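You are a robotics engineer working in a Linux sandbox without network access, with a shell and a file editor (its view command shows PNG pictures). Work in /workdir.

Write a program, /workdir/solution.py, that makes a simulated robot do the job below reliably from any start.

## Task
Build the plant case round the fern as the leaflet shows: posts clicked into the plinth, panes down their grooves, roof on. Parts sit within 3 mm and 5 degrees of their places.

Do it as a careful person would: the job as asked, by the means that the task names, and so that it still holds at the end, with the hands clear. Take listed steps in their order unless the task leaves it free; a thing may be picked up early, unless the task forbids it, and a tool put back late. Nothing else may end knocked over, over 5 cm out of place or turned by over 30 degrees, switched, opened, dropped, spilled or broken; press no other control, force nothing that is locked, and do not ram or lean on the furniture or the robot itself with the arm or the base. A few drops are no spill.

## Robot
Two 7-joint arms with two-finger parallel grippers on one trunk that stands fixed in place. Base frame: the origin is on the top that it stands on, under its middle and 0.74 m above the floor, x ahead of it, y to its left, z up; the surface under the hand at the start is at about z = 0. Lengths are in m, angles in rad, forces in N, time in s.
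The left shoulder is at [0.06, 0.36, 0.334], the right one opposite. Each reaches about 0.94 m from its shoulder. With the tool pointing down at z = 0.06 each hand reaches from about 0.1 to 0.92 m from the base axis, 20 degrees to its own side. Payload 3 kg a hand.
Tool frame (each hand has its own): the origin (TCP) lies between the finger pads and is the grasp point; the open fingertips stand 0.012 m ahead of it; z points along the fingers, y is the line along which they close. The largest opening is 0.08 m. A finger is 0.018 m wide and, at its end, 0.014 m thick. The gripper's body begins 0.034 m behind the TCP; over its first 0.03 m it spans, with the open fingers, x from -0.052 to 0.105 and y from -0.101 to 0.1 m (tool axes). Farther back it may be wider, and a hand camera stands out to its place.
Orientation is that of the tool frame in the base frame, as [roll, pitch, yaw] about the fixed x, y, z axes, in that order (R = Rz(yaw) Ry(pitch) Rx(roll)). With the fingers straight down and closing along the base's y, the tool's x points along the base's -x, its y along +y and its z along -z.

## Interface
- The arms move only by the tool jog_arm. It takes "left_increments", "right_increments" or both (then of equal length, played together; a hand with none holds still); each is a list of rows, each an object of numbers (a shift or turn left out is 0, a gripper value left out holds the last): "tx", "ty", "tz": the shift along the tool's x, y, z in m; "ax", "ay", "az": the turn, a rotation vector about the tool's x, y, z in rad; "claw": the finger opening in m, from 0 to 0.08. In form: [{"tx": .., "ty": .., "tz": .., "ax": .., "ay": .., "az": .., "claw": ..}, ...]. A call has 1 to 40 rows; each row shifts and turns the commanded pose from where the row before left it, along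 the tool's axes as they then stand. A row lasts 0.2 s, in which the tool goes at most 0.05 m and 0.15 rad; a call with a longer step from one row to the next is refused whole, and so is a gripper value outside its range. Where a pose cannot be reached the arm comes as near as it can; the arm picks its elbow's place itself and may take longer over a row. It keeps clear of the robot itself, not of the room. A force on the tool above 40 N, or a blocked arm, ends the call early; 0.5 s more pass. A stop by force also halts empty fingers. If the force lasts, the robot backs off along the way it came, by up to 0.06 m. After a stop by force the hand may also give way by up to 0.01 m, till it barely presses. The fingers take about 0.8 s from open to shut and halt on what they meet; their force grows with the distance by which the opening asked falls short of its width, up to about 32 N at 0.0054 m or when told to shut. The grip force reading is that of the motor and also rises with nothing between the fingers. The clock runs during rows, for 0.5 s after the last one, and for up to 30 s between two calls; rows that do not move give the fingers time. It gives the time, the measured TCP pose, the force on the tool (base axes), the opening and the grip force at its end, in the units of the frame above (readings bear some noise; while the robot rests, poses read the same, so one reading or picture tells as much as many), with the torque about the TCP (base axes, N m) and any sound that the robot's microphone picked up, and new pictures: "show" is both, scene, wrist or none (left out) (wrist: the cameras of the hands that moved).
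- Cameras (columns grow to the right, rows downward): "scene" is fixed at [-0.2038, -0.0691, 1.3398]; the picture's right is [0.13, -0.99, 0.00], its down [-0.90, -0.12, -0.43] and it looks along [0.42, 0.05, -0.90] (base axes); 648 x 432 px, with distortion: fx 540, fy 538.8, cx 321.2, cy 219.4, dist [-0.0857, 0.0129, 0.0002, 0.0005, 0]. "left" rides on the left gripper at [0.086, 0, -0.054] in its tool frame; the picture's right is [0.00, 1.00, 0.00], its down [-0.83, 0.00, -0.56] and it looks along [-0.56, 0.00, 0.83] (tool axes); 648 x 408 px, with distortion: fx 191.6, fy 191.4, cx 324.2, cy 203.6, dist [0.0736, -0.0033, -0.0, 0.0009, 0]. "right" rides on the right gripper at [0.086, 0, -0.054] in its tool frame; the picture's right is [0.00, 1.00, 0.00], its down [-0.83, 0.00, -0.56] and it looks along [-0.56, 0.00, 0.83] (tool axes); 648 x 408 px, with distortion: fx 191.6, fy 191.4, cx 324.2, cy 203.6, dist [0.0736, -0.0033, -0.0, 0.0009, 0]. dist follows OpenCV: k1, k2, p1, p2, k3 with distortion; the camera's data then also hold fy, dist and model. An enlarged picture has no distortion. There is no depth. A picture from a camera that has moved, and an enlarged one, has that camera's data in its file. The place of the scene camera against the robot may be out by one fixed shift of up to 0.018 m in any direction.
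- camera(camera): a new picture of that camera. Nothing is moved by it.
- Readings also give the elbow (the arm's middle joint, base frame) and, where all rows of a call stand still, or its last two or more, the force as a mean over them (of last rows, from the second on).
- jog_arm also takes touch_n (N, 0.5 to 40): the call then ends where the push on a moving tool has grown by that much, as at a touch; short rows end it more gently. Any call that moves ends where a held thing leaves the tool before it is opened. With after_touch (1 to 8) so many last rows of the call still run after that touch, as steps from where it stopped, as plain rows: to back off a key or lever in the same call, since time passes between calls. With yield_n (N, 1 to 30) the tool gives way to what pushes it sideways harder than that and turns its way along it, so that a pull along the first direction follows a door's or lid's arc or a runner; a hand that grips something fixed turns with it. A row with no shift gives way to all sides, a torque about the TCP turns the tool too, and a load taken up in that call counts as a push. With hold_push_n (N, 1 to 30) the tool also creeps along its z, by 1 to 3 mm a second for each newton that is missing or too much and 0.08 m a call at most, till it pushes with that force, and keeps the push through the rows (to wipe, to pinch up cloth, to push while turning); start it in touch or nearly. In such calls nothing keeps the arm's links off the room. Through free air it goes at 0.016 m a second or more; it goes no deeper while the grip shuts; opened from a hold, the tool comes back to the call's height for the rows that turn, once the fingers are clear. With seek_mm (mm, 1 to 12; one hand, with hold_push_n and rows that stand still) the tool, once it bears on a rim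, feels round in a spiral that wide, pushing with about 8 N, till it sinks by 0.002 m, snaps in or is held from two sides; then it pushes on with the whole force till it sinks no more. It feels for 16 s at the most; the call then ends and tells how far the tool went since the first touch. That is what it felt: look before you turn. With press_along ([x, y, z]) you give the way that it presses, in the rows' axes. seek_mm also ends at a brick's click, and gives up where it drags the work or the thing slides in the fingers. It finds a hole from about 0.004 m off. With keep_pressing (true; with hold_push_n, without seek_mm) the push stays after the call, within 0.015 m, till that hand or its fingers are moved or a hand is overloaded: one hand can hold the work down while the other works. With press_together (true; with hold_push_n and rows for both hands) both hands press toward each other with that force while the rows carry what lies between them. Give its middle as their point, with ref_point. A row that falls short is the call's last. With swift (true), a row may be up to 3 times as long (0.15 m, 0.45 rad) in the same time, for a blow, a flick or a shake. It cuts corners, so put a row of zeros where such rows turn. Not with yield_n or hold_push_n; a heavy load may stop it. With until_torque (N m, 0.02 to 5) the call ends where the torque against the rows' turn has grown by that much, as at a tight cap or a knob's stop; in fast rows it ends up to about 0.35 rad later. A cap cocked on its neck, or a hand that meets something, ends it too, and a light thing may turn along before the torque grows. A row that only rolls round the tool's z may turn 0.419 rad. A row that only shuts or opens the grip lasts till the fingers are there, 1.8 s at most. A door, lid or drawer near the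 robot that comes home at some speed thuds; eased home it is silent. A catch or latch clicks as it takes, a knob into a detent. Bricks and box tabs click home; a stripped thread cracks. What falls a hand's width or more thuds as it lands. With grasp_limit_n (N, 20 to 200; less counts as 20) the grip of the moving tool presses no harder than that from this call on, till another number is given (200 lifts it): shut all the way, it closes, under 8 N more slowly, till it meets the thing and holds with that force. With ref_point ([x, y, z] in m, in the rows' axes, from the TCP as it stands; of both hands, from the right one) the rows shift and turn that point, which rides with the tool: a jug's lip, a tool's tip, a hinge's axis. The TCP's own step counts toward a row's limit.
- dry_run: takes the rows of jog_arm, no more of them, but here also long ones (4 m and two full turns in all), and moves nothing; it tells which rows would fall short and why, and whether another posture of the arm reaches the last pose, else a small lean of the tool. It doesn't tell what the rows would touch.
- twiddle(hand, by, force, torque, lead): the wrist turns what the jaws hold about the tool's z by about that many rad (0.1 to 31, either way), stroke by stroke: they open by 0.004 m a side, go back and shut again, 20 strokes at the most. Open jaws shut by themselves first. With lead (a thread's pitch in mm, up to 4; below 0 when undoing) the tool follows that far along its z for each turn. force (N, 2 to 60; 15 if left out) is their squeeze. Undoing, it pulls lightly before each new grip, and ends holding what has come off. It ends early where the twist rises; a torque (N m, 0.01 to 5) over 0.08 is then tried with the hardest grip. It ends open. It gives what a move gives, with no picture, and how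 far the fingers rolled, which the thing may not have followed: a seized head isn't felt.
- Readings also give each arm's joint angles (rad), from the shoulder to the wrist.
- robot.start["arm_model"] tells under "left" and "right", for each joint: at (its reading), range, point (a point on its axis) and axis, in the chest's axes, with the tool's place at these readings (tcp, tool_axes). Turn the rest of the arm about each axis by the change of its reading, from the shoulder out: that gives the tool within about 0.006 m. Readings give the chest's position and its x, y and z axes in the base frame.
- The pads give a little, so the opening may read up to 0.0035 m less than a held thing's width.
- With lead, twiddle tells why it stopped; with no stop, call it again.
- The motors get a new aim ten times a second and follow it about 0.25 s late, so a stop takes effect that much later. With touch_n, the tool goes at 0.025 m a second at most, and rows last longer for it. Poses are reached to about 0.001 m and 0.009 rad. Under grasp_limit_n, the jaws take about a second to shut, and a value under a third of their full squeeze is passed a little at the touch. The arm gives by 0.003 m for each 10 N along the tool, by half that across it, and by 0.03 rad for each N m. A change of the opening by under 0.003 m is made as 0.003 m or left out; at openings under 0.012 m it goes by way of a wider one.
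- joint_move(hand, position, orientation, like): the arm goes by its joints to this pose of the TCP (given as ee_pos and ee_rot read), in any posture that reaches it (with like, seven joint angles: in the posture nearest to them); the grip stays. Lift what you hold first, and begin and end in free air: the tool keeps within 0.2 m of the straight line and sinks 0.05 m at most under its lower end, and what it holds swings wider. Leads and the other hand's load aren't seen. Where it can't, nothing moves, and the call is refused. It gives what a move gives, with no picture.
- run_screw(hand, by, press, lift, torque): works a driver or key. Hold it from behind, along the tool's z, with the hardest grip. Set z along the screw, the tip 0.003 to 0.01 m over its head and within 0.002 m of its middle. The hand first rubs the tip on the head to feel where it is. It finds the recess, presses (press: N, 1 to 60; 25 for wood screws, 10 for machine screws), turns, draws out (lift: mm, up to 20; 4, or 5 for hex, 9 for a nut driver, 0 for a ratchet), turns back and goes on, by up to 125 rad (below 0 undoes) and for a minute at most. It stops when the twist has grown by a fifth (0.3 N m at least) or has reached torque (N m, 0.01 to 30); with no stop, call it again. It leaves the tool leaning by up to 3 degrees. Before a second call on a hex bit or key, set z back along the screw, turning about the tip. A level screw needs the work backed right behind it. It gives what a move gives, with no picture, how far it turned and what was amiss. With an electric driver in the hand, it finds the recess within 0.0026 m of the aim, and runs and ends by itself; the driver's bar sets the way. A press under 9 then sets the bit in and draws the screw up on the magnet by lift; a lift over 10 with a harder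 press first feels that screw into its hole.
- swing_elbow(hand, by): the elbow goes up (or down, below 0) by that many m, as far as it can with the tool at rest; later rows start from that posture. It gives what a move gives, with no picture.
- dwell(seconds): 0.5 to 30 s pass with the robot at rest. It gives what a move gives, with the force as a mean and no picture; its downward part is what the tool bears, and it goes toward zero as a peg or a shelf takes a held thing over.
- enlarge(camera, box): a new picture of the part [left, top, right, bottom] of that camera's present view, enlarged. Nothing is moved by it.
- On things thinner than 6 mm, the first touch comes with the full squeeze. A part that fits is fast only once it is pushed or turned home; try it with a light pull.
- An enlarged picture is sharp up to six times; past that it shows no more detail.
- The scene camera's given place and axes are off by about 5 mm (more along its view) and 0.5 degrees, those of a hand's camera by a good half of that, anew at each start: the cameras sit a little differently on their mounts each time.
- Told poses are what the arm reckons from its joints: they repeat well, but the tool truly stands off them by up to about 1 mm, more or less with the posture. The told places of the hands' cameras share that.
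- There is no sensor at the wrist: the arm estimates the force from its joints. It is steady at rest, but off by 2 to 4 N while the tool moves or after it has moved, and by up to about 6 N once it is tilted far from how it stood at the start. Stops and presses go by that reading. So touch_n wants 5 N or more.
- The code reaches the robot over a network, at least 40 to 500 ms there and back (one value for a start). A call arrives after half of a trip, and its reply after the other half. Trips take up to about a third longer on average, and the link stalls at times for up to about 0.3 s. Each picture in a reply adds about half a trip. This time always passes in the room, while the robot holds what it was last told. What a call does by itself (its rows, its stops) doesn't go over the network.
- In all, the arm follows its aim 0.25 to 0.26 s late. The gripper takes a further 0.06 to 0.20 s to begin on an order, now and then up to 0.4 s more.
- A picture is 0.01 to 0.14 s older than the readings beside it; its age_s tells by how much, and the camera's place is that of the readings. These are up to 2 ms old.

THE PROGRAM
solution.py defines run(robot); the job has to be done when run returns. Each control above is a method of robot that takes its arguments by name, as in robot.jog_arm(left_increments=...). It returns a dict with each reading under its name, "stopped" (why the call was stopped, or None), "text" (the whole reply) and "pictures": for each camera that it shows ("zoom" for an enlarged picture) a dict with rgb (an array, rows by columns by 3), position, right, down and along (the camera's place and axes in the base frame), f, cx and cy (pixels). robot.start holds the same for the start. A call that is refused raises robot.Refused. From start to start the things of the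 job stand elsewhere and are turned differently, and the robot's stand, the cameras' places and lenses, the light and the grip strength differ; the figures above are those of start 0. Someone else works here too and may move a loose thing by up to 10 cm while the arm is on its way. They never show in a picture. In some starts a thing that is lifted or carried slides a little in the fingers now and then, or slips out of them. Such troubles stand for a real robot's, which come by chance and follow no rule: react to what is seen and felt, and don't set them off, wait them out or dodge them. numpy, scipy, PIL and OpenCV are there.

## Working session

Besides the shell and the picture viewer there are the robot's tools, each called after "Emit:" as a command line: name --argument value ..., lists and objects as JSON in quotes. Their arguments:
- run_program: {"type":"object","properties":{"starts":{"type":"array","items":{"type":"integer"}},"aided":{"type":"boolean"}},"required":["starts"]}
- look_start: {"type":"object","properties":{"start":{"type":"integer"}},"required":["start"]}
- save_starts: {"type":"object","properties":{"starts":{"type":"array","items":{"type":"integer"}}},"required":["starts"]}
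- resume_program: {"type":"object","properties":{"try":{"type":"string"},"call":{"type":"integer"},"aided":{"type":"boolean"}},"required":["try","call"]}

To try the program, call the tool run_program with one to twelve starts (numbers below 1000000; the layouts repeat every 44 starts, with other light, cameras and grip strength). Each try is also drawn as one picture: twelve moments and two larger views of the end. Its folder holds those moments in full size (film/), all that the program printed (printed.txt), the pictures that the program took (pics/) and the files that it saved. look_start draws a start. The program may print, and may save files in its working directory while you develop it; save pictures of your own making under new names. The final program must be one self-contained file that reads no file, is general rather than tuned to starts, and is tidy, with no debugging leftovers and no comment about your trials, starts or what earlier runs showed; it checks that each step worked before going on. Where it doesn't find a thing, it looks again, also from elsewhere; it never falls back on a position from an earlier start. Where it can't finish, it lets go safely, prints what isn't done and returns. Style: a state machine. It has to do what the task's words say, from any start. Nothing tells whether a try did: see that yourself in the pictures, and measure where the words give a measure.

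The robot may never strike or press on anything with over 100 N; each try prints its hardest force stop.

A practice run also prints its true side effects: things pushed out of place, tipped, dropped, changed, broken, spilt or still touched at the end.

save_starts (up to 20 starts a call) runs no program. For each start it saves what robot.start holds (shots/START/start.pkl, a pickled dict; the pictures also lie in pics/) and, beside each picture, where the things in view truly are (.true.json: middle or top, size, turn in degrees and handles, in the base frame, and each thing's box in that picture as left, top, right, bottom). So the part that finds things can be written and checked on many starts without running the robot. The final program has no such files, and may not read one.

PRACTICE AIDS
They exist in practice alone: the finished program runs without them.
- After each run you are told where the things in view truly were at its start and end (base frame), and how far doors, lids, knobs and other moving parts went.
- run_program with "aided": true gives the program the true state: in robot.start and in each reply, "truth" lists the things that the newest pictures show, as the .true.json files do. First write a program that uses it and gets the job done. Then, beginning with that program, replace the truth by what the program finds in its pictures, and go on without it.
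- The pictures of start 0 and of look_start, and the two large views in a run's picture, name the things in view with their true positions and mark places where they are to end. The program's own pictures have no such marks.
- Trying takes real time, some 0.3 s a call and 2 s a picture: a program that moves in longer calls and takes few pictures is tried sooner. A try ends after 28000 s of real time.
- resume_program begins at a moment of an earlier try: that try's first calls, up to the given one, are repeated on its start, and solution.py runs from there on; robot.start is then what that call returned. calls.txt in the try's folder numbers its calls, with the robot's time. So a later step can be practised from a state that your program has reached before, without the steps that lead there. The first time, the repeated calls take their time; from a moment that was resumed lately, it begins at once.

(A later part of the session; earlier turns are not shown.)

```bash
cd /workdir && ls && wc -l dev/*.py && cat solution.py && cat build.sh
```

```text
__pycache__
build.sh
dev
pics
runs
shots
solution.py
start0
tools
view
    69 dev/base.py
    35 dev/ex1.py
    27 dev/ex2.py
    57 dev/ex3.py
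    26 dev/ex4.py
    43 dev/ex5.py
    59 dev/ex6.py
    42 dev/ex7.py
    32 dev/ex8.py
    42 dev/exjob.py
    23 dev/fake.py
    24 dev/fake2.py
    27 dev/kin0.py
    80 dev/m0_head.py
   307 dev/m1_motion.py
   365 dev/m2_vision.py
   127 dev/m2b_find.py
   119 dev/m3_parts.py
   420 dev/m4_job.py
    60 dev/rec.py
    24 dev/t_fern.py
    33 dev/t_fern2.py
    29 dev/t_pane.py
    28 dev/t_post.py
    26 dev/t_roof.py
    51 dev/vt.py
    24 dev/vt2.py
  2199 total
"""Builds the plant case round the fern: fern, four posts, long panes, short panes, roof."""
from dataclasses import dataclass
from itertools import product

import cv2
import numpy as np
from scipy.spatial.transform import Rotation

UP = np.array([0.0, 0.0, 1.0])
EX, EY, EZ = np.eye(3)
DEG = np.pi / 180


class Trouble(Exception):
    """A step did not work; the state machine looks again and tries anew."""


# ---------------------------------------------------------------- frames

def turn(vector):
    return Rotation.from_rotvec(vector).as_matrix()


def turn_of(matrix):
    return Rotation.from_matrix(matrix).as_rotvec()


def frame(position=(0, 0, 0), rotation=np.eye(3)):
    out = np.eye(4)
    out[:3, :3], out[:3, 3] = rotation, position
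    return out


def upright(position, yaw=0.0):
    return frame(position, turn(UP * yaw))


def shifted(pose, by):
    return frame(pose[:3, 3] + by, pose[:3, :3])


def carry(pose, points):
    return np.asarray(points) @ pose[:3, :3].T + pose[:3, 3]


def inverse(pose):
    return frame(-pose[:3, :3].T @ pose[:3, 3], pose[:3, :3].T)


def between(a, b, share):
    spin = turn_of(b[:3, :3] @ a[:3, :3].T)
    return frame(a[:3, 3] + share * (b[:3, 3] - a[:3, 3]), turn(spin * share) @ a[:3, :3])


def gap(a, b):
    """Distance and angle between two poses."""
    return np.linalg.norm(a[:3, 3] - b[:3, 3]), np.linalg.norm(turn_of(a[:3, :3] @ b[:3, :3].T))


def yaw_of(pose):
    return np.arctan2(pose[1, 0], pose[0, 0])


def lean_of(pose):
    return np.arccos(np.clip(pose[2, 2], -1, 1))


def unit(vector):
    return vector / np.linalg.norm(vector, axis=-1, keepdims=True)


def wrap(angle, period=2 * np.pi):
    return (angle + period / 2) % period - period / 2


def hand_down(position, yaw=0.0, tilt=0.0):
    """Fingers down, closing along y turned by yaw; a tilt lifts the camera's side."""
    return frame(position, turn(UP * yaw) @ np.diag([-1.0, 1.0, -1.0]) @ turn(EY * tilt))


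# ---------------------------------------------------------------- kinematics and planning

SIDE_LIMIT = 0.62       # the arms keep within this of the middle, on either side
FRONT_LIMIT = 0.68
JOINT_MARGIN = np.array([0.06, 0.06, 0.06, 0.03, 0.06, 0.06, 0.06])
HOME = np.array([0.0, -0.5, 0.0, 2.3, 0.0, 1.3, 0.0])
PARKED = np.array([0.0, -0.7, 0.0, 1.7, 0.0, 1.5, 0.0])
NO_LOAD = np.zeros((0, 4))
BOARD = 0.009


def block(pose, half, top, bottom=0.0, radius=0.0):
    """An upright obstacle: a rectangle, rounded by a radius, between two heights."""
    return [pose[0, 3], pose[1, 3], yaw_of(pose), half[0], half[1], radius, bottom, top]


CAMERA_MAST = [block(frame(), (0.09, 0.035), 0.13), block(frame([-0.06, 0, 0]), (0.04, 0.015), 0.4),
               block(frame([-0.13, 0, 0]), (0.06, 0.015), 1.0), block(frame(), (0.2, 0.15), 1.4, 1.0)]


def block_distance(points, blocks):
    """Distance of points (..., 3) from the nearest of the blocks."""
    x, y, yaw, half_x, half_y, radius, bottom, top = np.array(blocks).T
    dx, dy, z = points[..., :1] - x, points[..., 1:2] - y, points[..., 2:]
    along = np.abs(dx * np.cos(yaw) + dy * np.sin(yaw)) - half_x
    across = np.abs(dy * np.cos(yaw) - dx * np.sin(yaw)) - half_y
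    side = np.hypot(np.maximum(along, 0), np.maximum(across, 0)) - radius
    height = np.maximum(z - top, bottom - z)
    inside = np.minimum(np.maximum(side + np.minimum(np.maximum(along, across), 0), height), 0)
    return (np.hypot(np.maximum(side, 0), np.maximum(height, 0)) + inside).min(-1)


def hand_balls(opening):
    """Balls (x, y, z, radius) in the tool frame that cover the gripper."""
    balls = [(0, y, z, 0.025) for y in np.linspace(-0.08, 0.08, 7) for z in (-0.056, -0.09, -0.125)]
    balls += [(x, y, -0.042, 0.009) for x in (-0.012, 0.012) for y in np.linspace(-0.094, 0.094, 11)]
    balls += [(0.086, 0, -0.06, 0.022), (0.05, 0, -0.08, 0.014), (-0.037, 0, -0.072, 0.025), (0, 0, -0.145, 0.048)]
    for side in (-1, 1):
        balls += [(0, side * (opening / 2 + 0.006), 0.003, 0.010), (0, side * (opening / 2 + 0.015), -0.02, 0.014)]
    return np.array(balls)


class Chain:
    """Kinematics of one arm, for many postures at once."""

    def __init__(self, start, hand):
        model = start["arm_model"][hand]
        chest = frame(start["chest position"], np.array(start["chest axes"]).T)
        self.zero = np.array(model["at"])
        self.low, self.high = np.array(model["range"]).T + [JOINT_MARGIN, -JOINT_MARGIN]
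        self.points = carry(chest, model["point"])
        self.axes = unit(np.array(model["axis"]) @ chest[:3, :3].T)
        self.tool = frame(carry(chest, model["tcp"]), turn(turn_of(chest[:3, :3] @ np.array(model["tool_axes"]).T)))
        self.skew = np.array([np.cross(np.eye(3), axis) for axis in self.axes])
        shoulder, _, upper, elbow, wrist, _, flange = self.points
        forearm = self.axes[4] * np.sign(self.axes[4] @ (wrist - elbow))
        balls = [(2, shoulder + share * (upper - shoulder), 0.065) for share in (0.55, 0.8)]
        balls += [(2, elbow + side * 0.05 * self.axes[3], 0.07) for side in (-1, 1)]
        balls += [(4, wrist - back * forearm, 0.065) for back in (0.36, 0.28, 0.2)]
        balls += [(4, wrist - back * forearm + side * 0.06 * self.axes[5], 0.055)
                  for back in (0.12, 0.0) for side in (-1, 1)]
        balls += [(5, wrist, 0.06), (5, flange, 0.06), (5, flange - 0.035 * self.tool[:3, 2], 0.05)]
        self.ball_link, self.ball_at, self.ball_radius = (np.array(column) for column in zip(*balls))
        self.column = block(frame(shoulder), (0, 0), shoulder[2] + 0.07, radius=0.08)

    def links(self, q):
        """How each link is turned and shifted against the model's own posture."""
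        rot, shift = np.eye(3)[None], np.zeros((1, 3))
        rots, shifts = [], []
        for k, skew in enumerate(self.skew):
            angle = (q[:, k] - self.zero[k])[:, None, None]
            joint = np.eye(3) + np.sin(angle) * skew + (1 - np.cos(angle)) * (skew @ skew)
            shift = shift + (rot @ (self.points[k] - joint @ self.points[k])[..., None])[..., 0]
            rot = rot @ joint
            rots.append(rot)
            shifts.append(shift)
        return np.stack(rots, 1), np.stack(shifts, 1)

    def forward(self, q):
        """Tool poses and Jacobians."""
        rots, shifts = self.links(q)
        poses = np.tile(np.eye(4), (len(q), 1, 1))
        poses[:, :3, :3] = rots[:, 6] @ self.tool[:3, :3]
        poses[:, :3, 3] = rots[:, 6] @ self.tool[:3, 3] + shifts[:, 6]
        axes = (rots @ self.axes[..., None])[..., 0]
        levers = poses[:, None, :3, 3] - (rots @ self.points[..., None])[..., 0] - shifts
        return poses, np.concatenate([np.cross(axes, levers), axes], 2).transpose(0, 2, 1)

    def pose(self, q):
        return self.forward(q[None])[0][0]

    def solve(self, q, goals, rounds, bounded=True):
        """Least joint motion from q to the goals: the postures, and which of them got there."""
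        q = q.copy()
        for _ in range(rounds + 1):
            poses, jacobian = self.forward(q)
            error = np.hstack([goals[..., :3, 3] - poses[:, :3, 3],
                               turn_of(goals[..., :3, :3] @ poses[:, :3, :3].transpose(0, 2, 1))])
            step = self.least_step(jacobian, error)
            if bounded:
                free = ~(((q <= self.low) & (step < 0)) | ((q >= self.high) & (step > 0)))
                step = self.least_step(jacobian * free[:, None], error)
            q += step / np.maximum(1, np.abs(step).max(1, keepdims=True) / 0.5)
            if bounded:
                q = np.clip(q, self.low, self.high)
        return q, np.linalg.norm(error, axis=1) < 1e-3

    @staticmethod
    def least_step(jacobian, error):
        transposed = jacobian.transpose(0, 2, 1)
        return (transposed @ np.linalg.solve(jacobian @ transposed + 1e-4 * np.eye(6), error[..., None]))[..., 0]

    def balls(self, q, on_tool):
        """Middles (postures, balls, 3) and radii of the arm's balls, then of those on the tool."""
        link = np.r_[self.ball_link, np.full(len(on_tool), 6)]
        at = np.vstack([self.ball_at, carry(self.tool, on_tool[:, :3])])
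        rots, shifts = self.links(q)
        return (rots[:, link] @ at[..., None])[..., 0] + shifts[:, link], np.r_[self.ball_radius, on_tool[:, 3]]

    def slack(self, q):
        return np.minimum(q - self.low, self.high - q)


class Arm:
    """One arm: its readings, its planned ways through the room, and its grip."""

    def __init__(self, job, hand):
        self.job, self.hand = job, hand
        self.chain = Chain(job.reply, hand)
        self.aim = self.pose            # the commanded pose
        self.mount = np.eye(4)          # how the camera truly sits, against its told place
        self.load = NO_LOAD
        self.random = np.random.default_rng(0)

    @property
    def pose(self):
        reply = self.job.reply
        return frame(reply[self.hand + "_ee_pos"], Rotation.from_euler("xyz", reply[self.hand + "_ee_rot"]).as_matrix())

    @property
    def posture(self):
        return np.array(self.job.reply[self.hand + "_joint angles"])

    @property
    def opening(self):
        return self.job.reply[self.hand + "_opening"]

    def clearance(self, q, blocks, opening=None, load=None, their_posture=None):
        """For each posture, the least free space round the arm, the hand and what it holds."""
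        other = self.job.other(self)
        tool = np.vstack([hand_balls(self.opening if opening is None else opening), self.load if load is None else load])
        at, radius = self.chain.balls(q, tool)
        links = len(self.chain.ball_link)
        free = np.minimum(block_distance(at, blocks + CAMERA_MAST + [other.chain.column]), at[..., 2] - BOARD)
        free = np.minimum(free, np.minimum(SIDE_LIMIT + self.outward(at[..., 1]), FRONT_LIMIT - at[..., 0]))
        free[:, 7:] = np.minimum(free[:, 7:], block_distance(at[:, 7:], [self.chain.column]))
        free -= radius
        free[:, :links] -= 0.01
        their_posture = other.posture if their_posture is None else their_posture
        their_at, their_radius = other.chain.balls(their_posture[None], hand_balls(0.08)[[1, 10, 19, -8]] + [0, 0, 0, 0.04])
        coarse = np.r_[np.arange(links), links + np.array([1, 10, 19, 43]), len(radius) - 1]
        apart = np.linalg.norm(at[:, coarse, None] - their_at, axis=-1) - radius[coarse, None] - their_radius
        folded = np.linalg.norm(at[:, coarse[11:], None] - at[:, None, :2], axis=-1) - radius[coarse[11:], None] - radius[:2]
        return np.minimum(free.min(1), np.minimum(apart.min((1, 2)) - 0.03, folded.min((1, 2))))

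    @staticmethod
    def outward(y):
        """The wall stands on the right; the left has a little more room."""
        return np.minimum(y, 0.1 - y)

    def postures(self, ways, blocks, opening=None, load=None, near=None, tries=24):
        """For each way (tool poses joined by straight moves): the cost and the best posture at its last pose."""
        count = len(ways)
        seeds = HOME + self.random.normal(size=(count, tries, 7)) * [0.6, 0.4, 0.8, 0.3, 1.0, 0.4, 1.5]
        near = self.posture if near is None else near
        seeds[:, 0] = near
        owner = np.repeat(np.arange(count), tries)
        q, good = self.chain.solve(np.clip(seeds.reshape(-1, 7), self.chain.low, self.chain.high),
                                   np.array([way[0] for way in ways])[owner], 30)
        q, owner = q[good], owner[good]
        strain, free = np.zeros(len(q)), np.ones(len(q))
        stages = [(0, 0.0)] + [(leg, share) for leg in range(1, len(ways[0])) for share in (0.25, 0.5, 0.75, 1.0)]
        for leg, share in stages:
            if not len(q):
                break
            if leg:
                goals = np.array([between(way[leg - 1], way[leg], share) for way in ways])
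                q, good = self.chain.solve(q, goals[owner], 3, bounded=False)
                free[~good] = -1
            slack = self.chain.slack(q)
            strain = np.maximum(strain, (np.maximum(0, 1 - slack / [0.4, 0.3, 0.4, 0.15, 0.4, 0.3, 0.4]) ** 2).sum(1))
            free = np.minimum(free, self.clearance(q, blocks, opening, load, PARKED))
            keep = (free > 0.002) & (slack.min(1) > -0.005)
            q, owner, strain, free = q[keep], owner[keep], strain[keep], free[keep]
        cost = (1.5 * strain + 3 * np.maximum(0, 1 - free / 0.025) ** 2 + 0.15 * np.linalg.norm(q - near, axis=1)
                + 0.3 * np.linalg.norm((q - HOME)[:, [0, 2, 4]], axis=1))
        costs, best = np.full(count, np.inf), np.zeros((count, 7))
        for k in np.argsort(-cost):
            costs[owner[k]], best[owner[k]] = cost[k], q[k]
        return costs, best

    def choose(self, ways, blocks, extra=0.0, **how):
        """The cheapest of the ways: its index and the posture at its last pose."""
        for tries in (24, 96):
            costs, best = self.postures(ways, blocks, tries=tries, **how)
            k = int(np.argmin(costs + extra))
            if np.isfinite(costs[k]):
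                return k, best[k]
        raise Trouble("the %s arm has no free posture for this" % self.hand)

    def route(self, goal, blocks):
        """Postures to go through, straight in the joints, that keep the arm and its load clear."""
        start = self.posture
        ends = self.clearance(np.array([start, goal]), blocks)

        def free(a, b, need_a, need_b):
            share = np.linspace(0, 1, int(np.abs(b - a).max() / 0.05) + 3)
            need = np.minimum(0.02, np.minimum(need_a + 0.1 * share, need_b + 0.1 * (1 - share)))
            return all((self.clearance(a + share[part, None] * (b - a), blocks) > need[part]).all()
                       for part in (slice(2, None, 5), slice(None)) if len(share[part]))

        need = np.minimum(ends, 0.02) - 0.003
        if free(start, goal, *need):
            return [goal]
        for spread in (0.15, 0.3, 0.5, 0.8):
            vias = start + self.random.uniform(0.15, 0.85, (120, 1)) * (goal - start)
            vias += self.random.normal(size=vias.shape) * spread + np.array([0, -0.7, 0, -0.7, 0, 0.3, 0]) * spread
            vias = np.clip(vias, self.chain.low + 0.1, self.chain.high - 0.1)
            vias = vias[self.clearance(vias, blocks) > 0.03]
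            length = np.linalg.norm(vias - start, axis=1) + np.linalg.norm(vias - goal, axis=1)
            for via in vias[np.argsort(length)[:40]]:
                if free(start, via, need[0], 0.02) and free(via, goal, 0.02, need[1]):
                    return [via, goal]
        raise Trouble("the %s arm has no free way" % self.hand)

    def travel(self, goal, blocks):
        """Goes to a posture along a checked route, in pieces in which the tool keeps near a straight line."""
        for end in self.route(goal, blocks):
            start = self.posture
            pieces = 1
            while not self.nearly_straight(start, end, pieces):
                pieces += 1
            for k in range(1, pieces + 1):
                self.swing(start + (end - start) * k / pieces)

    def swing(self, q):
        """One joint move. A refused one is made in halves, and a short one in rows."""
        start, pose = self.posture, self.chain.pose(q)
        try:
            stopped = self.job.call("joint_move", hand=self.hand, position=pose[:3, 3].tolist(), like=q.tolist(),
                                    orientation=Rotation.from_matrix(pose[:3, :3]).as_euler("xyz").tolist())["stopped"]
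            self.aim = pose
        except self.job.robot.Refused:
            if np.abs(q - start).max() < 0.35:
                stopped = not self.move(pose)
            else:
                self.swing((start + q) / 2)
                if np.abs(q - self.posture).max() < 0.9 * np.abs(q - start).max():
                    return self.swing(q)
                stopped = True
        if stopped or gap(self.pose, pose)[0] > 0.01:
            self.aim = self.pose
            raise Trouble("the %s arm was stopped on its way" % self.hand)

    def nearly_straight(self, start, end, pieces):
        share = np.linspace(0, 1, 2 * pieces + 1)[:, None]
        path = self.chain.forward(start + share * (end - start))[0][:, :3, 3]
        bulge = path[1::2] - (path[:-1:2] + path[2::2]) / 2
        return np.linalg.norm(bulge, axis=1).max() < 0.12 and bulge[:, 2].min() > -0.03

    def jog(self, rows, **how):
        return self.job.call("jog_arm", **{self.hand + "_increments": rows}, **how)

    def move(self, goal, step=0.03, **how):
        """Moves the tool straight to a pose; tells whether it got there."""
        start = self.aim
        distance, angle = gap(start, goal)
        count = int(min(40, max(1, np.ceil(distance / step), np.ceil(angle / 0.12))))
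        rows = []
        for k in range(count):
            change = inverse(between(start, goal, k / count)) @ between(start, goal, (k + 1) / count)
            values = np.r_[change[:3, 3], turn_of(change[:3, :3])].round(6)
            rows.append(dict(zip(("tx", "ty", "tz", "ax", "ay", "az"), values.tolist())))
        self.aim = goal
        stopped = self.jog(rows, **how)["stopped"]
        if stopped:
            line = goal[:3, 3] - start[:3, 3]
            self.aim = between(start, goal, (self.pose - start)[:3, 3] @ line / max(line @ line, 1e-8))
        distance, angle = gap(self.pose, self.aim)
        if distance > 0.006 or angle > 0.05:
            self.aim = self.pose
            return False
        return not stopped

    def lift(self, height, step=0.02, **how):
        return self.move(shifted(self.aim, UP * height), step, **how)

    def steer(self, held, target):
        """Brings a pose that rides with the tool to a target. The joints stick, so tiny turns are left out."""
        spin = target[:3, :3] @ (self.pose @ held)[:3, :3].T
        if np.linalg.norm(turn_of(spin)) > 0.007:
            self.move(frame(target[:3, 3], spin @ (self.aim @ held)[:3, :3]) @ inverse(held), 0.02)
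        self.move(frame(target[:3, 3] - self.pose[:3, :3] @ held[:3, 3], self.aim[:3, :3]), 0.02)

    def grip(self, opening, squeeze=200):
        self.jog([{"claw": float(opening)}], grasp_limit_n=squeeze)
        return self.opening
import pickle, json
np.set_printoptions(precision=4,suppress=True,linewidth=160)
def project(pic, P):
    P = np.atleast_2d(P) - pic['position']
    x = P @ pic['right']/(P @ pic['along']); y = P @ pic['down']/(P @ pic['along'])
    if pic.get('dist') is not None:
        k1, k2, p1, p2, k3 = pic['dist']; r2 = x*x+y*y; g = 1+k1*r2+k2*r2*r2+k3*r2**3
        x, y = x*g+2*p1*x*y+p2*(r2+2*x*x), y*g+p1*(r2+2*y*y)+2*p2*x*y
    return np.stack([pic['f']*x+pic['cx'], pic.get('fy', pic['f'])*y+pic['cy']], 1)
class Job:
    def __init__(s,robot):
        s.robot=robot; s.reply=robot.start; s.arms={h:Arm(s,h) for h in ('left','right')}; s.seen=set(s.reply); s.n=0
    def other(s,a): return s.arms['left' if a.hand=='right' else 'right']
    def call(s,name,**kw):
        r=getattr(s.robot,name)(**kw); s.n+=1; s.reply={**s.reply,**r} if name in ('camera','enlarge') else r
        new={k:v for k,v in r.items() if k not in s.seen and 'mean force' not in k and 'joints allow' not in k}
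        h=kw.get('hand') or ('left' if 'left_increments' in kw else 'right' if 'right_increments' in kw else None)
        if h: print(s.n,name,h,'t',r['t'],r[h+'_ee_pos'],r[h+'_ee_rot'],'F',r[h+'_contact_force'],'o',r[h+'_opening'],r['stopped'] or '',new or '', np.array(r[h+'_joint angles'])-kw['like'] if 'like' in kw else '')
        return r
    def save(s,name,pic):
        cv2.imwrite(name+'.png', pic['rgb'][:, :, ::-1])
        pickle.dump(dict(pic=pic, rep={k: v for k, v in s.reply.items() if k != 'pictures'}), open(name+'.pkl', 'wb'))
    def shot(s,cam,name):
        pic=s.call('camera',camera=cam)['pictures'][cam]; s.save(name,pic); return pic
    def zoom(s,cam,pic,P,w,name):
        u, v = project(pic, P)[0]; h = w*408/648
        u=np.clip(u,w/2,647-w/2); v=np.clip(v,h/2,407-h/2)
        z=s.call('enlarge',camera=cam,box=[int(u-w/2),int(v-h/2),int(u+w/2),int(v+h/2)])['pictures']['zoom']; s.save(name,z)
    def truth(s,name):
        return [t for t in s.reply['truth'] if t['name']==name]
    def show(s,name):
        print('   TRUTH',name,[(t['centre'],t['yaw'],t['tilt'],t['foot_top_z']) for t in s.truth(name)])
def side_grasp(p,az,tilt,back=0.0):
    # fingers point along azimuth az, tilted from the vertical, camera on top
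    g=hand_down(p,az+np.pi,tilt); return shifted(g,-back*g[:3,2])
def world(j):
    B=[]
    for t in j.robot.start['truth']:
        if t['name'] in ('long pane','short pane','corner post','slate plinth','hipped roof'):
            B.append(block(upright(t['centre'],t['yaw']*DEG),np.array(t['size'][:2])/2,t['foot_top_z'][1]))
    l=j.truth('case leaflet')[0]['centre']
    return B+[block(frame([l[0]+dx,l[1],0]),(0.097-dx,0.21),h) for dx,h in ((0,0.07),(0.017,0.135),(0.034,0.2),(0.05,0.27))]
def run(robot):
    j=Job(robot); L=j.arms['left']; R=j.arms['right']
    j.reply=robot.dwell(seconds=0.5)
    A=L if L.pose[2,3]<0.2 else R
    rows=[{'tz':0.01}]*6
    print(robot.dry_run(**{A.hand+'_increments':rows})['text'][:900])
    r=robot.jog_arm(**{A.hand+'_increments':rows}); print({k:v for k,v in r.items() if k not in('pictures','text') and (A.hand in k or not k.startswith(('left','right','chest')))})
#!/bin/bash
# build.sh dev -> solution.py with recorder ; build.sh final -> tidy
cd /workdir
if [ "$1" = final ]; then
  cat dev/m0_head.py dev/m1_motion.py dev/m2_vision.py dev/m2b_find.py dev/m3_parts.py dev/m4_job.py | python3 tools/strip.py > solution.py
else
  cat dev/m0_head.py dev/m1_motion.py dev/m2_vision.py dev/m2b_find.py dev/m3_parts.py dev/m4_job.py dev/rec.py > solution.py
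fi
python3 -m py_compile solution.py && wc -l solution.py
```

```bash
cd /workdir && cat dev/m0_head.py dev/m1_motion.py
```

```text
"""Builds the plant case round the fern: fern, four posts, long panes, short panes, roof."""
from dataclasses import dataclass
from itertools import product

import cv2
import numpy as np
from scipy.spatial.transform import Rotation

UP = np.array([0.0, 0.0, 1.0])
EX, EY, EZ = np.eye(3)
DEG = np.pi / 180


class Trouble(Exception):
    """A step did not work; the state machine looks again and tries anew."""


# ---------------------------------------------------------------- frames

def turn(vector):
    return Rotation.from_rotvec(vector).as_matrix()


def turn_of(matrix):
    return Rotation.from_matrix(matrix).as_rotvec()


def frame(position=(0, 0, 0), rotation=np.eye(3)):
    out = np.eye(4)
    out[:3, :3], out[:3, 3] = rotation, position
    return out


def upright(position, yaw=0.0):
    return frame(position, turn(UP * yaw))


def shifted(pose, by):
    return frame(pose[:3, 3] + by, pose[:3, :3])


def carry(pose, points):
    return np.asarray(points) @ pose[:3, :3].T + pose[:3, 3]


def inverse(pose):
    return frame(-pose[:3, :3].T @ pose[:3, 3], pose[:3, :3].T)


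def between(a, b, share):
    spin = turn_of(b[:3, :3] @ a[:3, :3].T)
    return frame(a[:3, 3] + share * (b[:3, 3] - a[:3, 3]), turn(spin * share) @ a[:3, :3])


def gap(a, b):
    """Distance and angle between two poses."""
    return np.linalg.norm(a[:3, 3] - b[:3, 3]), np.linalg.norm(turn_of(a[:3, :3] @ b[:3, :3].T))


def yaw_of(pose):
    return np.arctan2(pose[1, 0], pose[0, 0])


def lean_of(pose):
    return np.arccos(np.clip(pose[2, 2], -1, 1))


def unit(vector):
    return vector / np.linalg.norm(vector, axis=-1, keepdims=True)


def wrap(angle, period=2 * np.pi):
    return (angle + period / 2) % period - period / 2


def hand_down(position, yaw=0.0, tilt=0.0):
    """Fingers down, closing along y turned by yaw; a tilt lifts the camera's side."""
    return frame(position, turn(UP * yaw) @ np.diag([-1.0, 1.0, -1.0]) @ turn(EY * tilt))


# ---------------------------------------------------------------- kinematics and planning

SIDE_LIMIT = 0.62       # the arms keep within this of the middle, on either side
FRONT_LIMIT = 0.68
JOINT_MARGIN = np.array([0.06, 0.06, 0.06, 0.03, 0.06, 0.06, 0.06])
HOME = np.array([0.0, -0.5, 0.0, 2.3, 0.0, 1.3, 0.0])
PARKED = np.array([0.0, -0.7, 0.0, 1.7, 0.0, 1.5, 0.0])
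NO_LOAD = np.zeros((0, 4))
BOARD = 0.009


def block(pose, half, top, bottom=0.0, radius=0.0):
    """An upright obstacle: a rectangle, rounded by a radius, between two heights."""
    return [pose[0, 3], pose[1, 3], yaw_of(pose), half[0], half[1], radius, bottom, top]


CAMERA_MAST = [block(frame(), (0.09, 0.035), 0.13), block(frame([-0.06, 0, 0]), (0.04, 0.015), 0.4),
               block(frame([-0.13, 0, 0]), (0.06, 0.015), 1.0), block(frame(), (0.2, 0.15), 1.4, 1.0)]


def block_distance(points, blocks):
    """Distance of points (..., 3) from the nearest of the blocks."""
    x, y, yaw, half_x, half_y, radius, bottom, top = np.array(blocks).T
    dx, dy, z = points[..., :1] - x, points[..., 1:2] - y, points[..., 2:]
    along = np.abs(dx * np.cos(yaw) + dy * np.sin(yaw)) - half_x
    across = np.abs(dy * np.cos(yaw) - dx * np.sin(yaw)) - half_y
    side = np.hypot(np.maximum(along, 0), np.maximum(across, 0)) - radius
    height = np.maximum(z - top, bottom - z)
    inside = np.minimum(np.maximum(side + np.minimum(np.maximum(along, across), 0), height), 0)
    return (np.hypot(np.maximum(side, 0), np.maximum(height, 0)) + inside).min(-1)


def hand_balls(opening):
    """Balls (x, y, z, radius) in the tool frame that cover the gripper."""
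    balls = [(0, y, z, 0.025) for y in np.linspace(-0.08, 0.08, 7) for z in (-0.056, -0.09, -0.125)]
    balls += [(x, y, -0.042, 0.009) for x in (-0.012, 0.012) for y in np.linspace(-0.094, 0.094, 11)]
    balls += [(0.086, 0, -0.06, 0.022), (0.05, 0, -0.08, 0.014), (-0.037, 0, -0.072, 0.025), (0, 0, -0.145, 0.048)]
    for side in (-1, 1):
        balls += [(0, side * (opening / 2 + 0.006), 0.003, 0.010), (0, side * (opening / 2 + 0.015), -0.02, 0.014)]
    return np.array(balls)


class Chain:
    """Kinematics of one arm, for many postures at once."""

    def __init__(self, start, hand):
        model = start["arm_model"][hand]
        chest = frame(start["chest position"], np.array(start["chest axes"]).T)
        self.zero = np.array(model["at"])
        self.low, self.high = np.array(model["range"]).T + [JOINT_MARGIN, -JOINT_MARGIN]
        self.points = carry(chest, model["point"])
        self.axes = unit(np.array(model["axis"]) @ chest[:3, :3].T)
        self.tool = frame(carry(chest, model["tcp"]), turn(turn_of(chest[:3, :3] @ np.array(model["tool_axes"]).T)))
        self.skew = np.array([np.cross(np.eye(3), axis) for axis in self.axes])
        shoulder, _, upper, elbow, wrist, _, flange = self.points
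        forearm = self.axes[4] * np.sign(self.axes[4] @ (wrist - elbow))
        balls = [(2, shoulder + share * (upper - shoulder), 0.065) for share in (0.55, 0.8)]
        balls += [(2, elbow + side * 0.05 * self.axes[3], 0.07) for side in (-1, 1)]
        balls += [(4, wrist - back * forearm, 0.065) for back in (0.36, 0.28, 0.2)]
        balls += [(4, wrist - back * forearm + side * 0.06 * self.axes[5], 0.055)
                  for back in (0.12, 0.0) for side in (-1, 1)]
        balls += [(5, wrist, 0.06), (5, flange, 0.06), (5, flange - 0.035 * self.tool[:3, 2], 0.05)]
        self.ball_link, self.ball_at, self.ball_radius = (np.array(column) for column in zip(*balls))
        self.column = block(frame(shoulder), (0, 0), shoulder[2] + 0.07, radius=0.08)

    def links(self, q):
        """How each link is turned and shifted against the model's own posture."""
        rot, shift = np.eye(3)[None], np.zeros((1, 3))
        rots, shifts = [], []
        for k, skew in enumerate(self.skew):
            angle = (q[:, k] - self.zero[k])[:, None, None]
            joint = np.eye(3) + np.sin(angle) * skew + (1 - np.cos(angle)) * (skew @ skew)
            shift = shift + (rot @ (self.points[k] - joint @ self.points[k])[..., None])[..., 0]
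            rot = rot @ joint
            rots.append(rot)
            shifts.append(shift)
        return np.stack(rots, 1), np.stack(shifts, 1)

    def forward(self, q):
        """Tool poses and Jacobians."""
        rots, shifts = self.links(q)
        poses = np.tile(np.eye(4), (len(q), 1, 1))
        poses[:, :3, :3] = rots[:, 6] @ self.tool[:3, :3]
        poses[:, :3, 3] = rots[:, 6] @ self.tool[:3, 3] + shifts[:, 6]
        axes = (rots @ self.axes[..., None])[..., 0]
        levers = poses[:, None, :3, 3] - (rots @ self.points[..., None])[..., 0] - shifts
        return poses, np.concatenate([np.cross(axes, levers), axes], 2).transpose(0, 2, 1)

    def pose(self, q):
        return self.forward(q[None])[0][0]

    def solve(self, q, goals, rounds, bounded=True):
        """Least joint motion from q to the goals: the postures, and which of them got there."""
        q = q.copy()
        for _ in range(rounds + 1):
            poses, jacobian = self.forward(q)
            error = np.hstack([goals[..., :3, 3] - poses[:, :3, 3],
                               turn_of(goals[..., :3, :3] @ poses[:, :3, :3].transpose(0, 2, 1))])
            step = self.least_step(jacobian, error)
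            if bounded:
                free = ~(((q <= self.low) & (step < 0)) | ((q >= self.high) & (step > 0)))
                step = self.least_step(jacobian * free[:, None], error)
            q += step / np.maximum(1, np.abs(step).max(1, keepdims=True) / 0.5)
            if bounded:
                q = np.clip(q, self.low, self.high)
        return q, np.linalg.norm(error, axis=1) < 1e-3

    @staticmethod
    def least_step(jacobian, error):
        transposed = jacobian.transpose(0, 2, 1)
        return (transposed @ np.linalg.solve(jacobian @ transposed + 1e-4 * np.eye(6), error[..., None]))[..., 0]

    def balls(self, q, on_tool):
        """Middles (postures, balls, 3) and radii of the arm's balls, then of those on the tool."""
        link = np.r_[self.ball_link, np.full(len(on_tool), 6)]
        at = np.vstack([self.ball_at, carry(self.tool, on_tool[:, :3])])
        rots, shifts = self.links(q)
        return (rots[:, link] @ at[..., None])[..., 0] + shifts[:, link], np.r_[self.ball_radius, on_tool[:, 3]]

    def slack(self, q):
        return np.minimum(q - self.low, self.high - q)


class Arm:
    """One arm: its readings, its planned ways through the room, and its grip."""

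    def __init__(self, job, hand):
        self.job, self.hand = job, hand
        self.chain = Chain(job.reply, hand)
        self.aim = self.pose            # the commanded pose
        self.mount = np.eye(4)          # how the camera truly sits, against its told place
        self.load = NO_LOAD
        self.random = np.random.default_rng(0)

    @property
    def pose(self):
        reply = self.job.reply
        return frame(reply[self.hand + "_ee_pos"], Rotation.from_euler("xyz", reply[self.hand + "_ee_rot"]).as_matrix())

    @property
    def posture(self):
        return np.array(self.job.reply[self.hand + "_joint angles"])

    @property
    def opening(self):
        return self.job.reply[self.hand + "_opening"]

    def clearance(self, q, blocks, opening=None, load=None, their_posture=None):
        """For each posture, the least free space round the arm, the hand and what it holds."""
        other = self.job.other(self)
        tool = np.vstack([hand_balls(self.opening if opening is None else opening), self.load if load is None else load])
        at, radius = self.chain.balls(q, tool)
        links = len(self.chain.ball_link)
        free = np.minimum(block_distance(at, blocks + CAMERA_MAST + [other.chain.column]), at[..., 2] - BOARD)
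        free = np.minimum(free, np.minimum(SIDE_LIMIT + self.outward(at[..., 1]), FRONT_LIMIT - at[..., 0]))
        free[:, 7:] = np.minimum(free[:, 7:], block_distance(at[:, 7:], [self.chain.column]))
        free -= radius
        free[:, :links] -= 0.01
        their_posture = other.posture if their_posture is None else their_posture
        their_at, their_radius = other.chain.balls(their_posture[None], hand_balls(0.08)[[1, 10, 19, -8]] + [0, 0, 0, 0.04])
        coarse = np.r_[np.arange(links), links + np.array([1, 10, 19, 43]), len(radius) - 1]
        apart = np.linalg.norm(at[:, coarse, None] - their_at, axis=-1) - radius[coarse, None] - their_radius
        folded = np.linalg.norm(at[:, coarse[11:], None] - at[:, None, :2], axis=-1) - radius[coarse[11:], None] - radius[:2]
        return np.minimum(free.min(1), np.minimum(apart.min((1, 2)) - 0.03, folded.min((1, 2))))

    @staticmethod
    def outward(y):
        """The wall stands on the right; the left has a little more room."""
        return np.minimum(y, 0.1 - y)

    def postures(self, ways, blocks, opening=None, load=None, near=None, tries=24):
        """For each way (tool poses joined by straight moves): the cost and the best posture at its last pose."""
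        count = len(ways)
        seeds = HOME + self.random.normal(size=(count, tries, 7)) * [0.6, 0.4, 0.8, 0.3, 1.0, 0.4, 1.5]
        near = self.posture if near is None else near
        seeds[:, 0] = near
        owner = np.repeat(np.arange(count), tries)
        q, good = self.chain.solve(np.clip(seeds.reshape(-1, 7), self.chain.low, self.chain.high),
                                   np.array([way[0] for way in ways])[owner], 30)
        q, owner = q[good], owner[good]
        strain, free = np.zeros(len(q)), np.ones(len(q))
        stages = [(0, 0.0)] + [(leg, share) for leg in range(1, len(ways[0])) for share in (0.25, 0.5, 0.75, 1.0)]
        for leg, share in stages:
            if not len(q):
                break
            if leg:
                goals = np.array([between(way[leg - 1], way[leg], share) for way in ways])
                q, good = self.chain.solve(q, goals[owner], 3, bounded=False)
                free[~good] = -1
            slack = self.chain.slack(q)
            strain = np.maximum(strain, (np.maximum(0, 1 - slack / [0.4, 0.3, 0.4, 0.15, 0.4, 0.3, 0.4]) ** 2).sum(1))
            free = np.minimum(free, self.clearance(q, blocks, opening, load, PARKED))
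            keep = (free > 0.002) & (slack.min(1) > -0.005)
            q, owner, strain, free = q[keep], owner[keep], strain[keep], free[keep]
        cost = (1.5 * strain + 3 * np.maximum(0, 1 - free / 0.025) ** 2 + 0.15 * np.linalg.norm(q - near, axis=1)
                + 0.3 * np.linalg.norm((q - HOME)[:, [0, 2, 4]], axis=1))
        costs, best = np.full(count, np.inf), np.zeros((count, 7))
        for k in np.argsort(-cost):
            costs[owner[k]], best[owner[k]] = cost[k], q[k]
        return costs, best

    def choose(self, ways, blocks, extra=0.0, **how):
        """The cheapest of the ways: its index and the posture at its last pose."""
        for tries in (24, 96):
            costs, best = self.postures(ways, blocks, tries=tries, **how)
            k = int(np.argmin(costs + extra))
            if np.isfinite(costs[k]):
                return k, best[k]
        raise Trouble("the %s arm has no free posture for this" % self.hand)

    def route(self, goal, blocks):
        """Postures to go through, straight in the joints, that keep the arm and its load clear."""
        start = self.posture
        ends = self.clearance(np.array([start, goal]), blocks)

        def free(a, b, need_a, need_b):
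            share = np.linspace(0, 1, int(np.abs(b - a).max() / 0.05) + 3)
            need = np.minimum(0.02, np.minimum(need_a + 0.1 * share, need_b + 0.1 * (1 - share)))
            return all((self.clearance(a + share[part, None] * (b - a), blocks) > need[part]).all()
                       for part in (slice(2, None, 5), slice(None)) if len(share[part]))

        need = np.minimum(ends, 0.02) - 0.003
        if free(start, goal, *need):
            return [goal]
        for spread in (0.15, 0.3, 0.5, 0.8):
            vias = start + self.random.uniform(0.15, 0.85, (120, 1)) * (goal - start)
            vias += self.random.normal(size=vias.shape) * spread + np.array([0, -0.7, 0, -0.7, 0, 0.3, 0]) * spread
            vias = np.clip(vias, self.chain.low + 0.1, self.chain.high - 0.1)
            vias = vias[self.clearance(vias, blocks) > 0.03]
            length = np.linalg.norm(vias - start, axis=1) + np.linalg.norm(vias - goal, axis=1)
            for via in vias[np.argsort(length)[:40]]:
                if free(start, via, need[0], 0.02) and free(via, goal, 0.02, need[1]):
                    return [via, goal]
        raise Trouble("the %s arm has no free way" % self.hand)

    def travel(self, goal, blocks):
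        """Goes to a posture along a checked route, in pieces in which the tool keeps near a straight line."""
        for end in self.route(goal, blocks):
            start = self.posture
            pieces = 1
            while not self.nearly_straight(start, end, pieces):
                pieces += 1
            for k in range(1, pieces + 1):
                self.swing(start + (end - start) * k / pieces)

    def swing(self, q):
        """One joint move. A refused one is made in halves, and a short one in rows."""
        start, pose = self.posture, self.chain.pose(q)
        try:
            stopped = self.job.call("joint_move", hand=self.hand, position=pose[:3, 3].tolist(), like=q.tolist(),
                                    orientation=Rotation.from_matrix(pose[:3, :3]).as_euler("xyz").tolist())["stopped"]
            self.aim = pose
        except self.job.robot.Refused:
            if np.abs(q - start).max() < 0.35:
                stopped = not self.move(pose)
            else:
                self.swing((start + q) / 2)
                if np.abs(q - self.posture).max() < 0.9 * np.abs(q - start).max():
                    return self.swing(q)
                stopped = True
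        if stopped or gap(self.pose, pose)[0] > 0.01:
            self.aim = self.pose
            raise Trouble("the %s arm was stopped on its way" % self.hand)

    def nearly_straight(self, start, end, pieces):
        share = np.linspace(0, 1, 2 * pieces + 1)[:, None]
        path = self.chain.forward(start + share * (end - start))[0][:, :3, 3]
        bulge = path[1::2] - (path[:-1:2] + path[2::2]) / 2
        return np.linalg.norm(bulge, axis=1).max() < 0.12 and bulge[:, 2].min() > -0.03

    def jog(self, rows, **how):
        return self.job.call("jog_arm", **{self.hand + "_increments": rows}, **how)

    def move(self, goal, step=0.03, **how):
        """Moves the tool straight to a pose; tells whether it got there."""
        start = self.aim
        distance, angle = gap(start, goal)
        count = int(min(40, max(1, np.ceil(distance / step), np.ceil(angle / 0.12))))
        rows = []
        for k in range(count):
            change = inverse(between(start, goal, k / count)) @ between(start, goal, (k + 1) / count)
            values = np.r_[change[:3, 3], turn_of(change[:3, :3])].round(6)
            rows.append(dict(zip(("tx", "ty", "tz", "ax", "ay", "az"), values.tolist())))
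        self.aim = goal
        stopped = self.jog(rows, **how)["stopped"]
        if stopped:
            line = goal[:3, 3] - start[:3, 3]
            self.aim = between(start, goal, (self.pose - start)[:3, 3] @ line / max(line @ line, 1e-8))
        distance, angle = gap(self.pose, self.aim)
        if distance > 0.006 or angle > 0.05:
            self.aim = self.pose
            return False
        return not stopped

    def lift(self, height, step=0.02, **how):
        return self.move(shifted(self.aim, UP * height), step, **how)

    def steer(self, held, target):
        """Brings a pose that rides with the tool to a target. The joints stick, so tiny turns are left out."""
        spin = target[:3, :3] @ (self.pose @ held)[:3, :3].T
        if np.linalg.norm(turn_of(spin)) > 0.007:
            self.move(frame(target[:3, 3], spin @ (self.aim @ held)[:3, :3]) @ inverse(held), 0.02)
        self.move(frame(target[:3, 3] - self.pose[:3, :3] @ held[:3, 3], self.aim[:3, :3]), 0.02)

    def grip(self, opening, squeeze=200):
        self.jog([{"claw": float(opening)}], grasp_limit_n=squeeze)
        return self.opening
```

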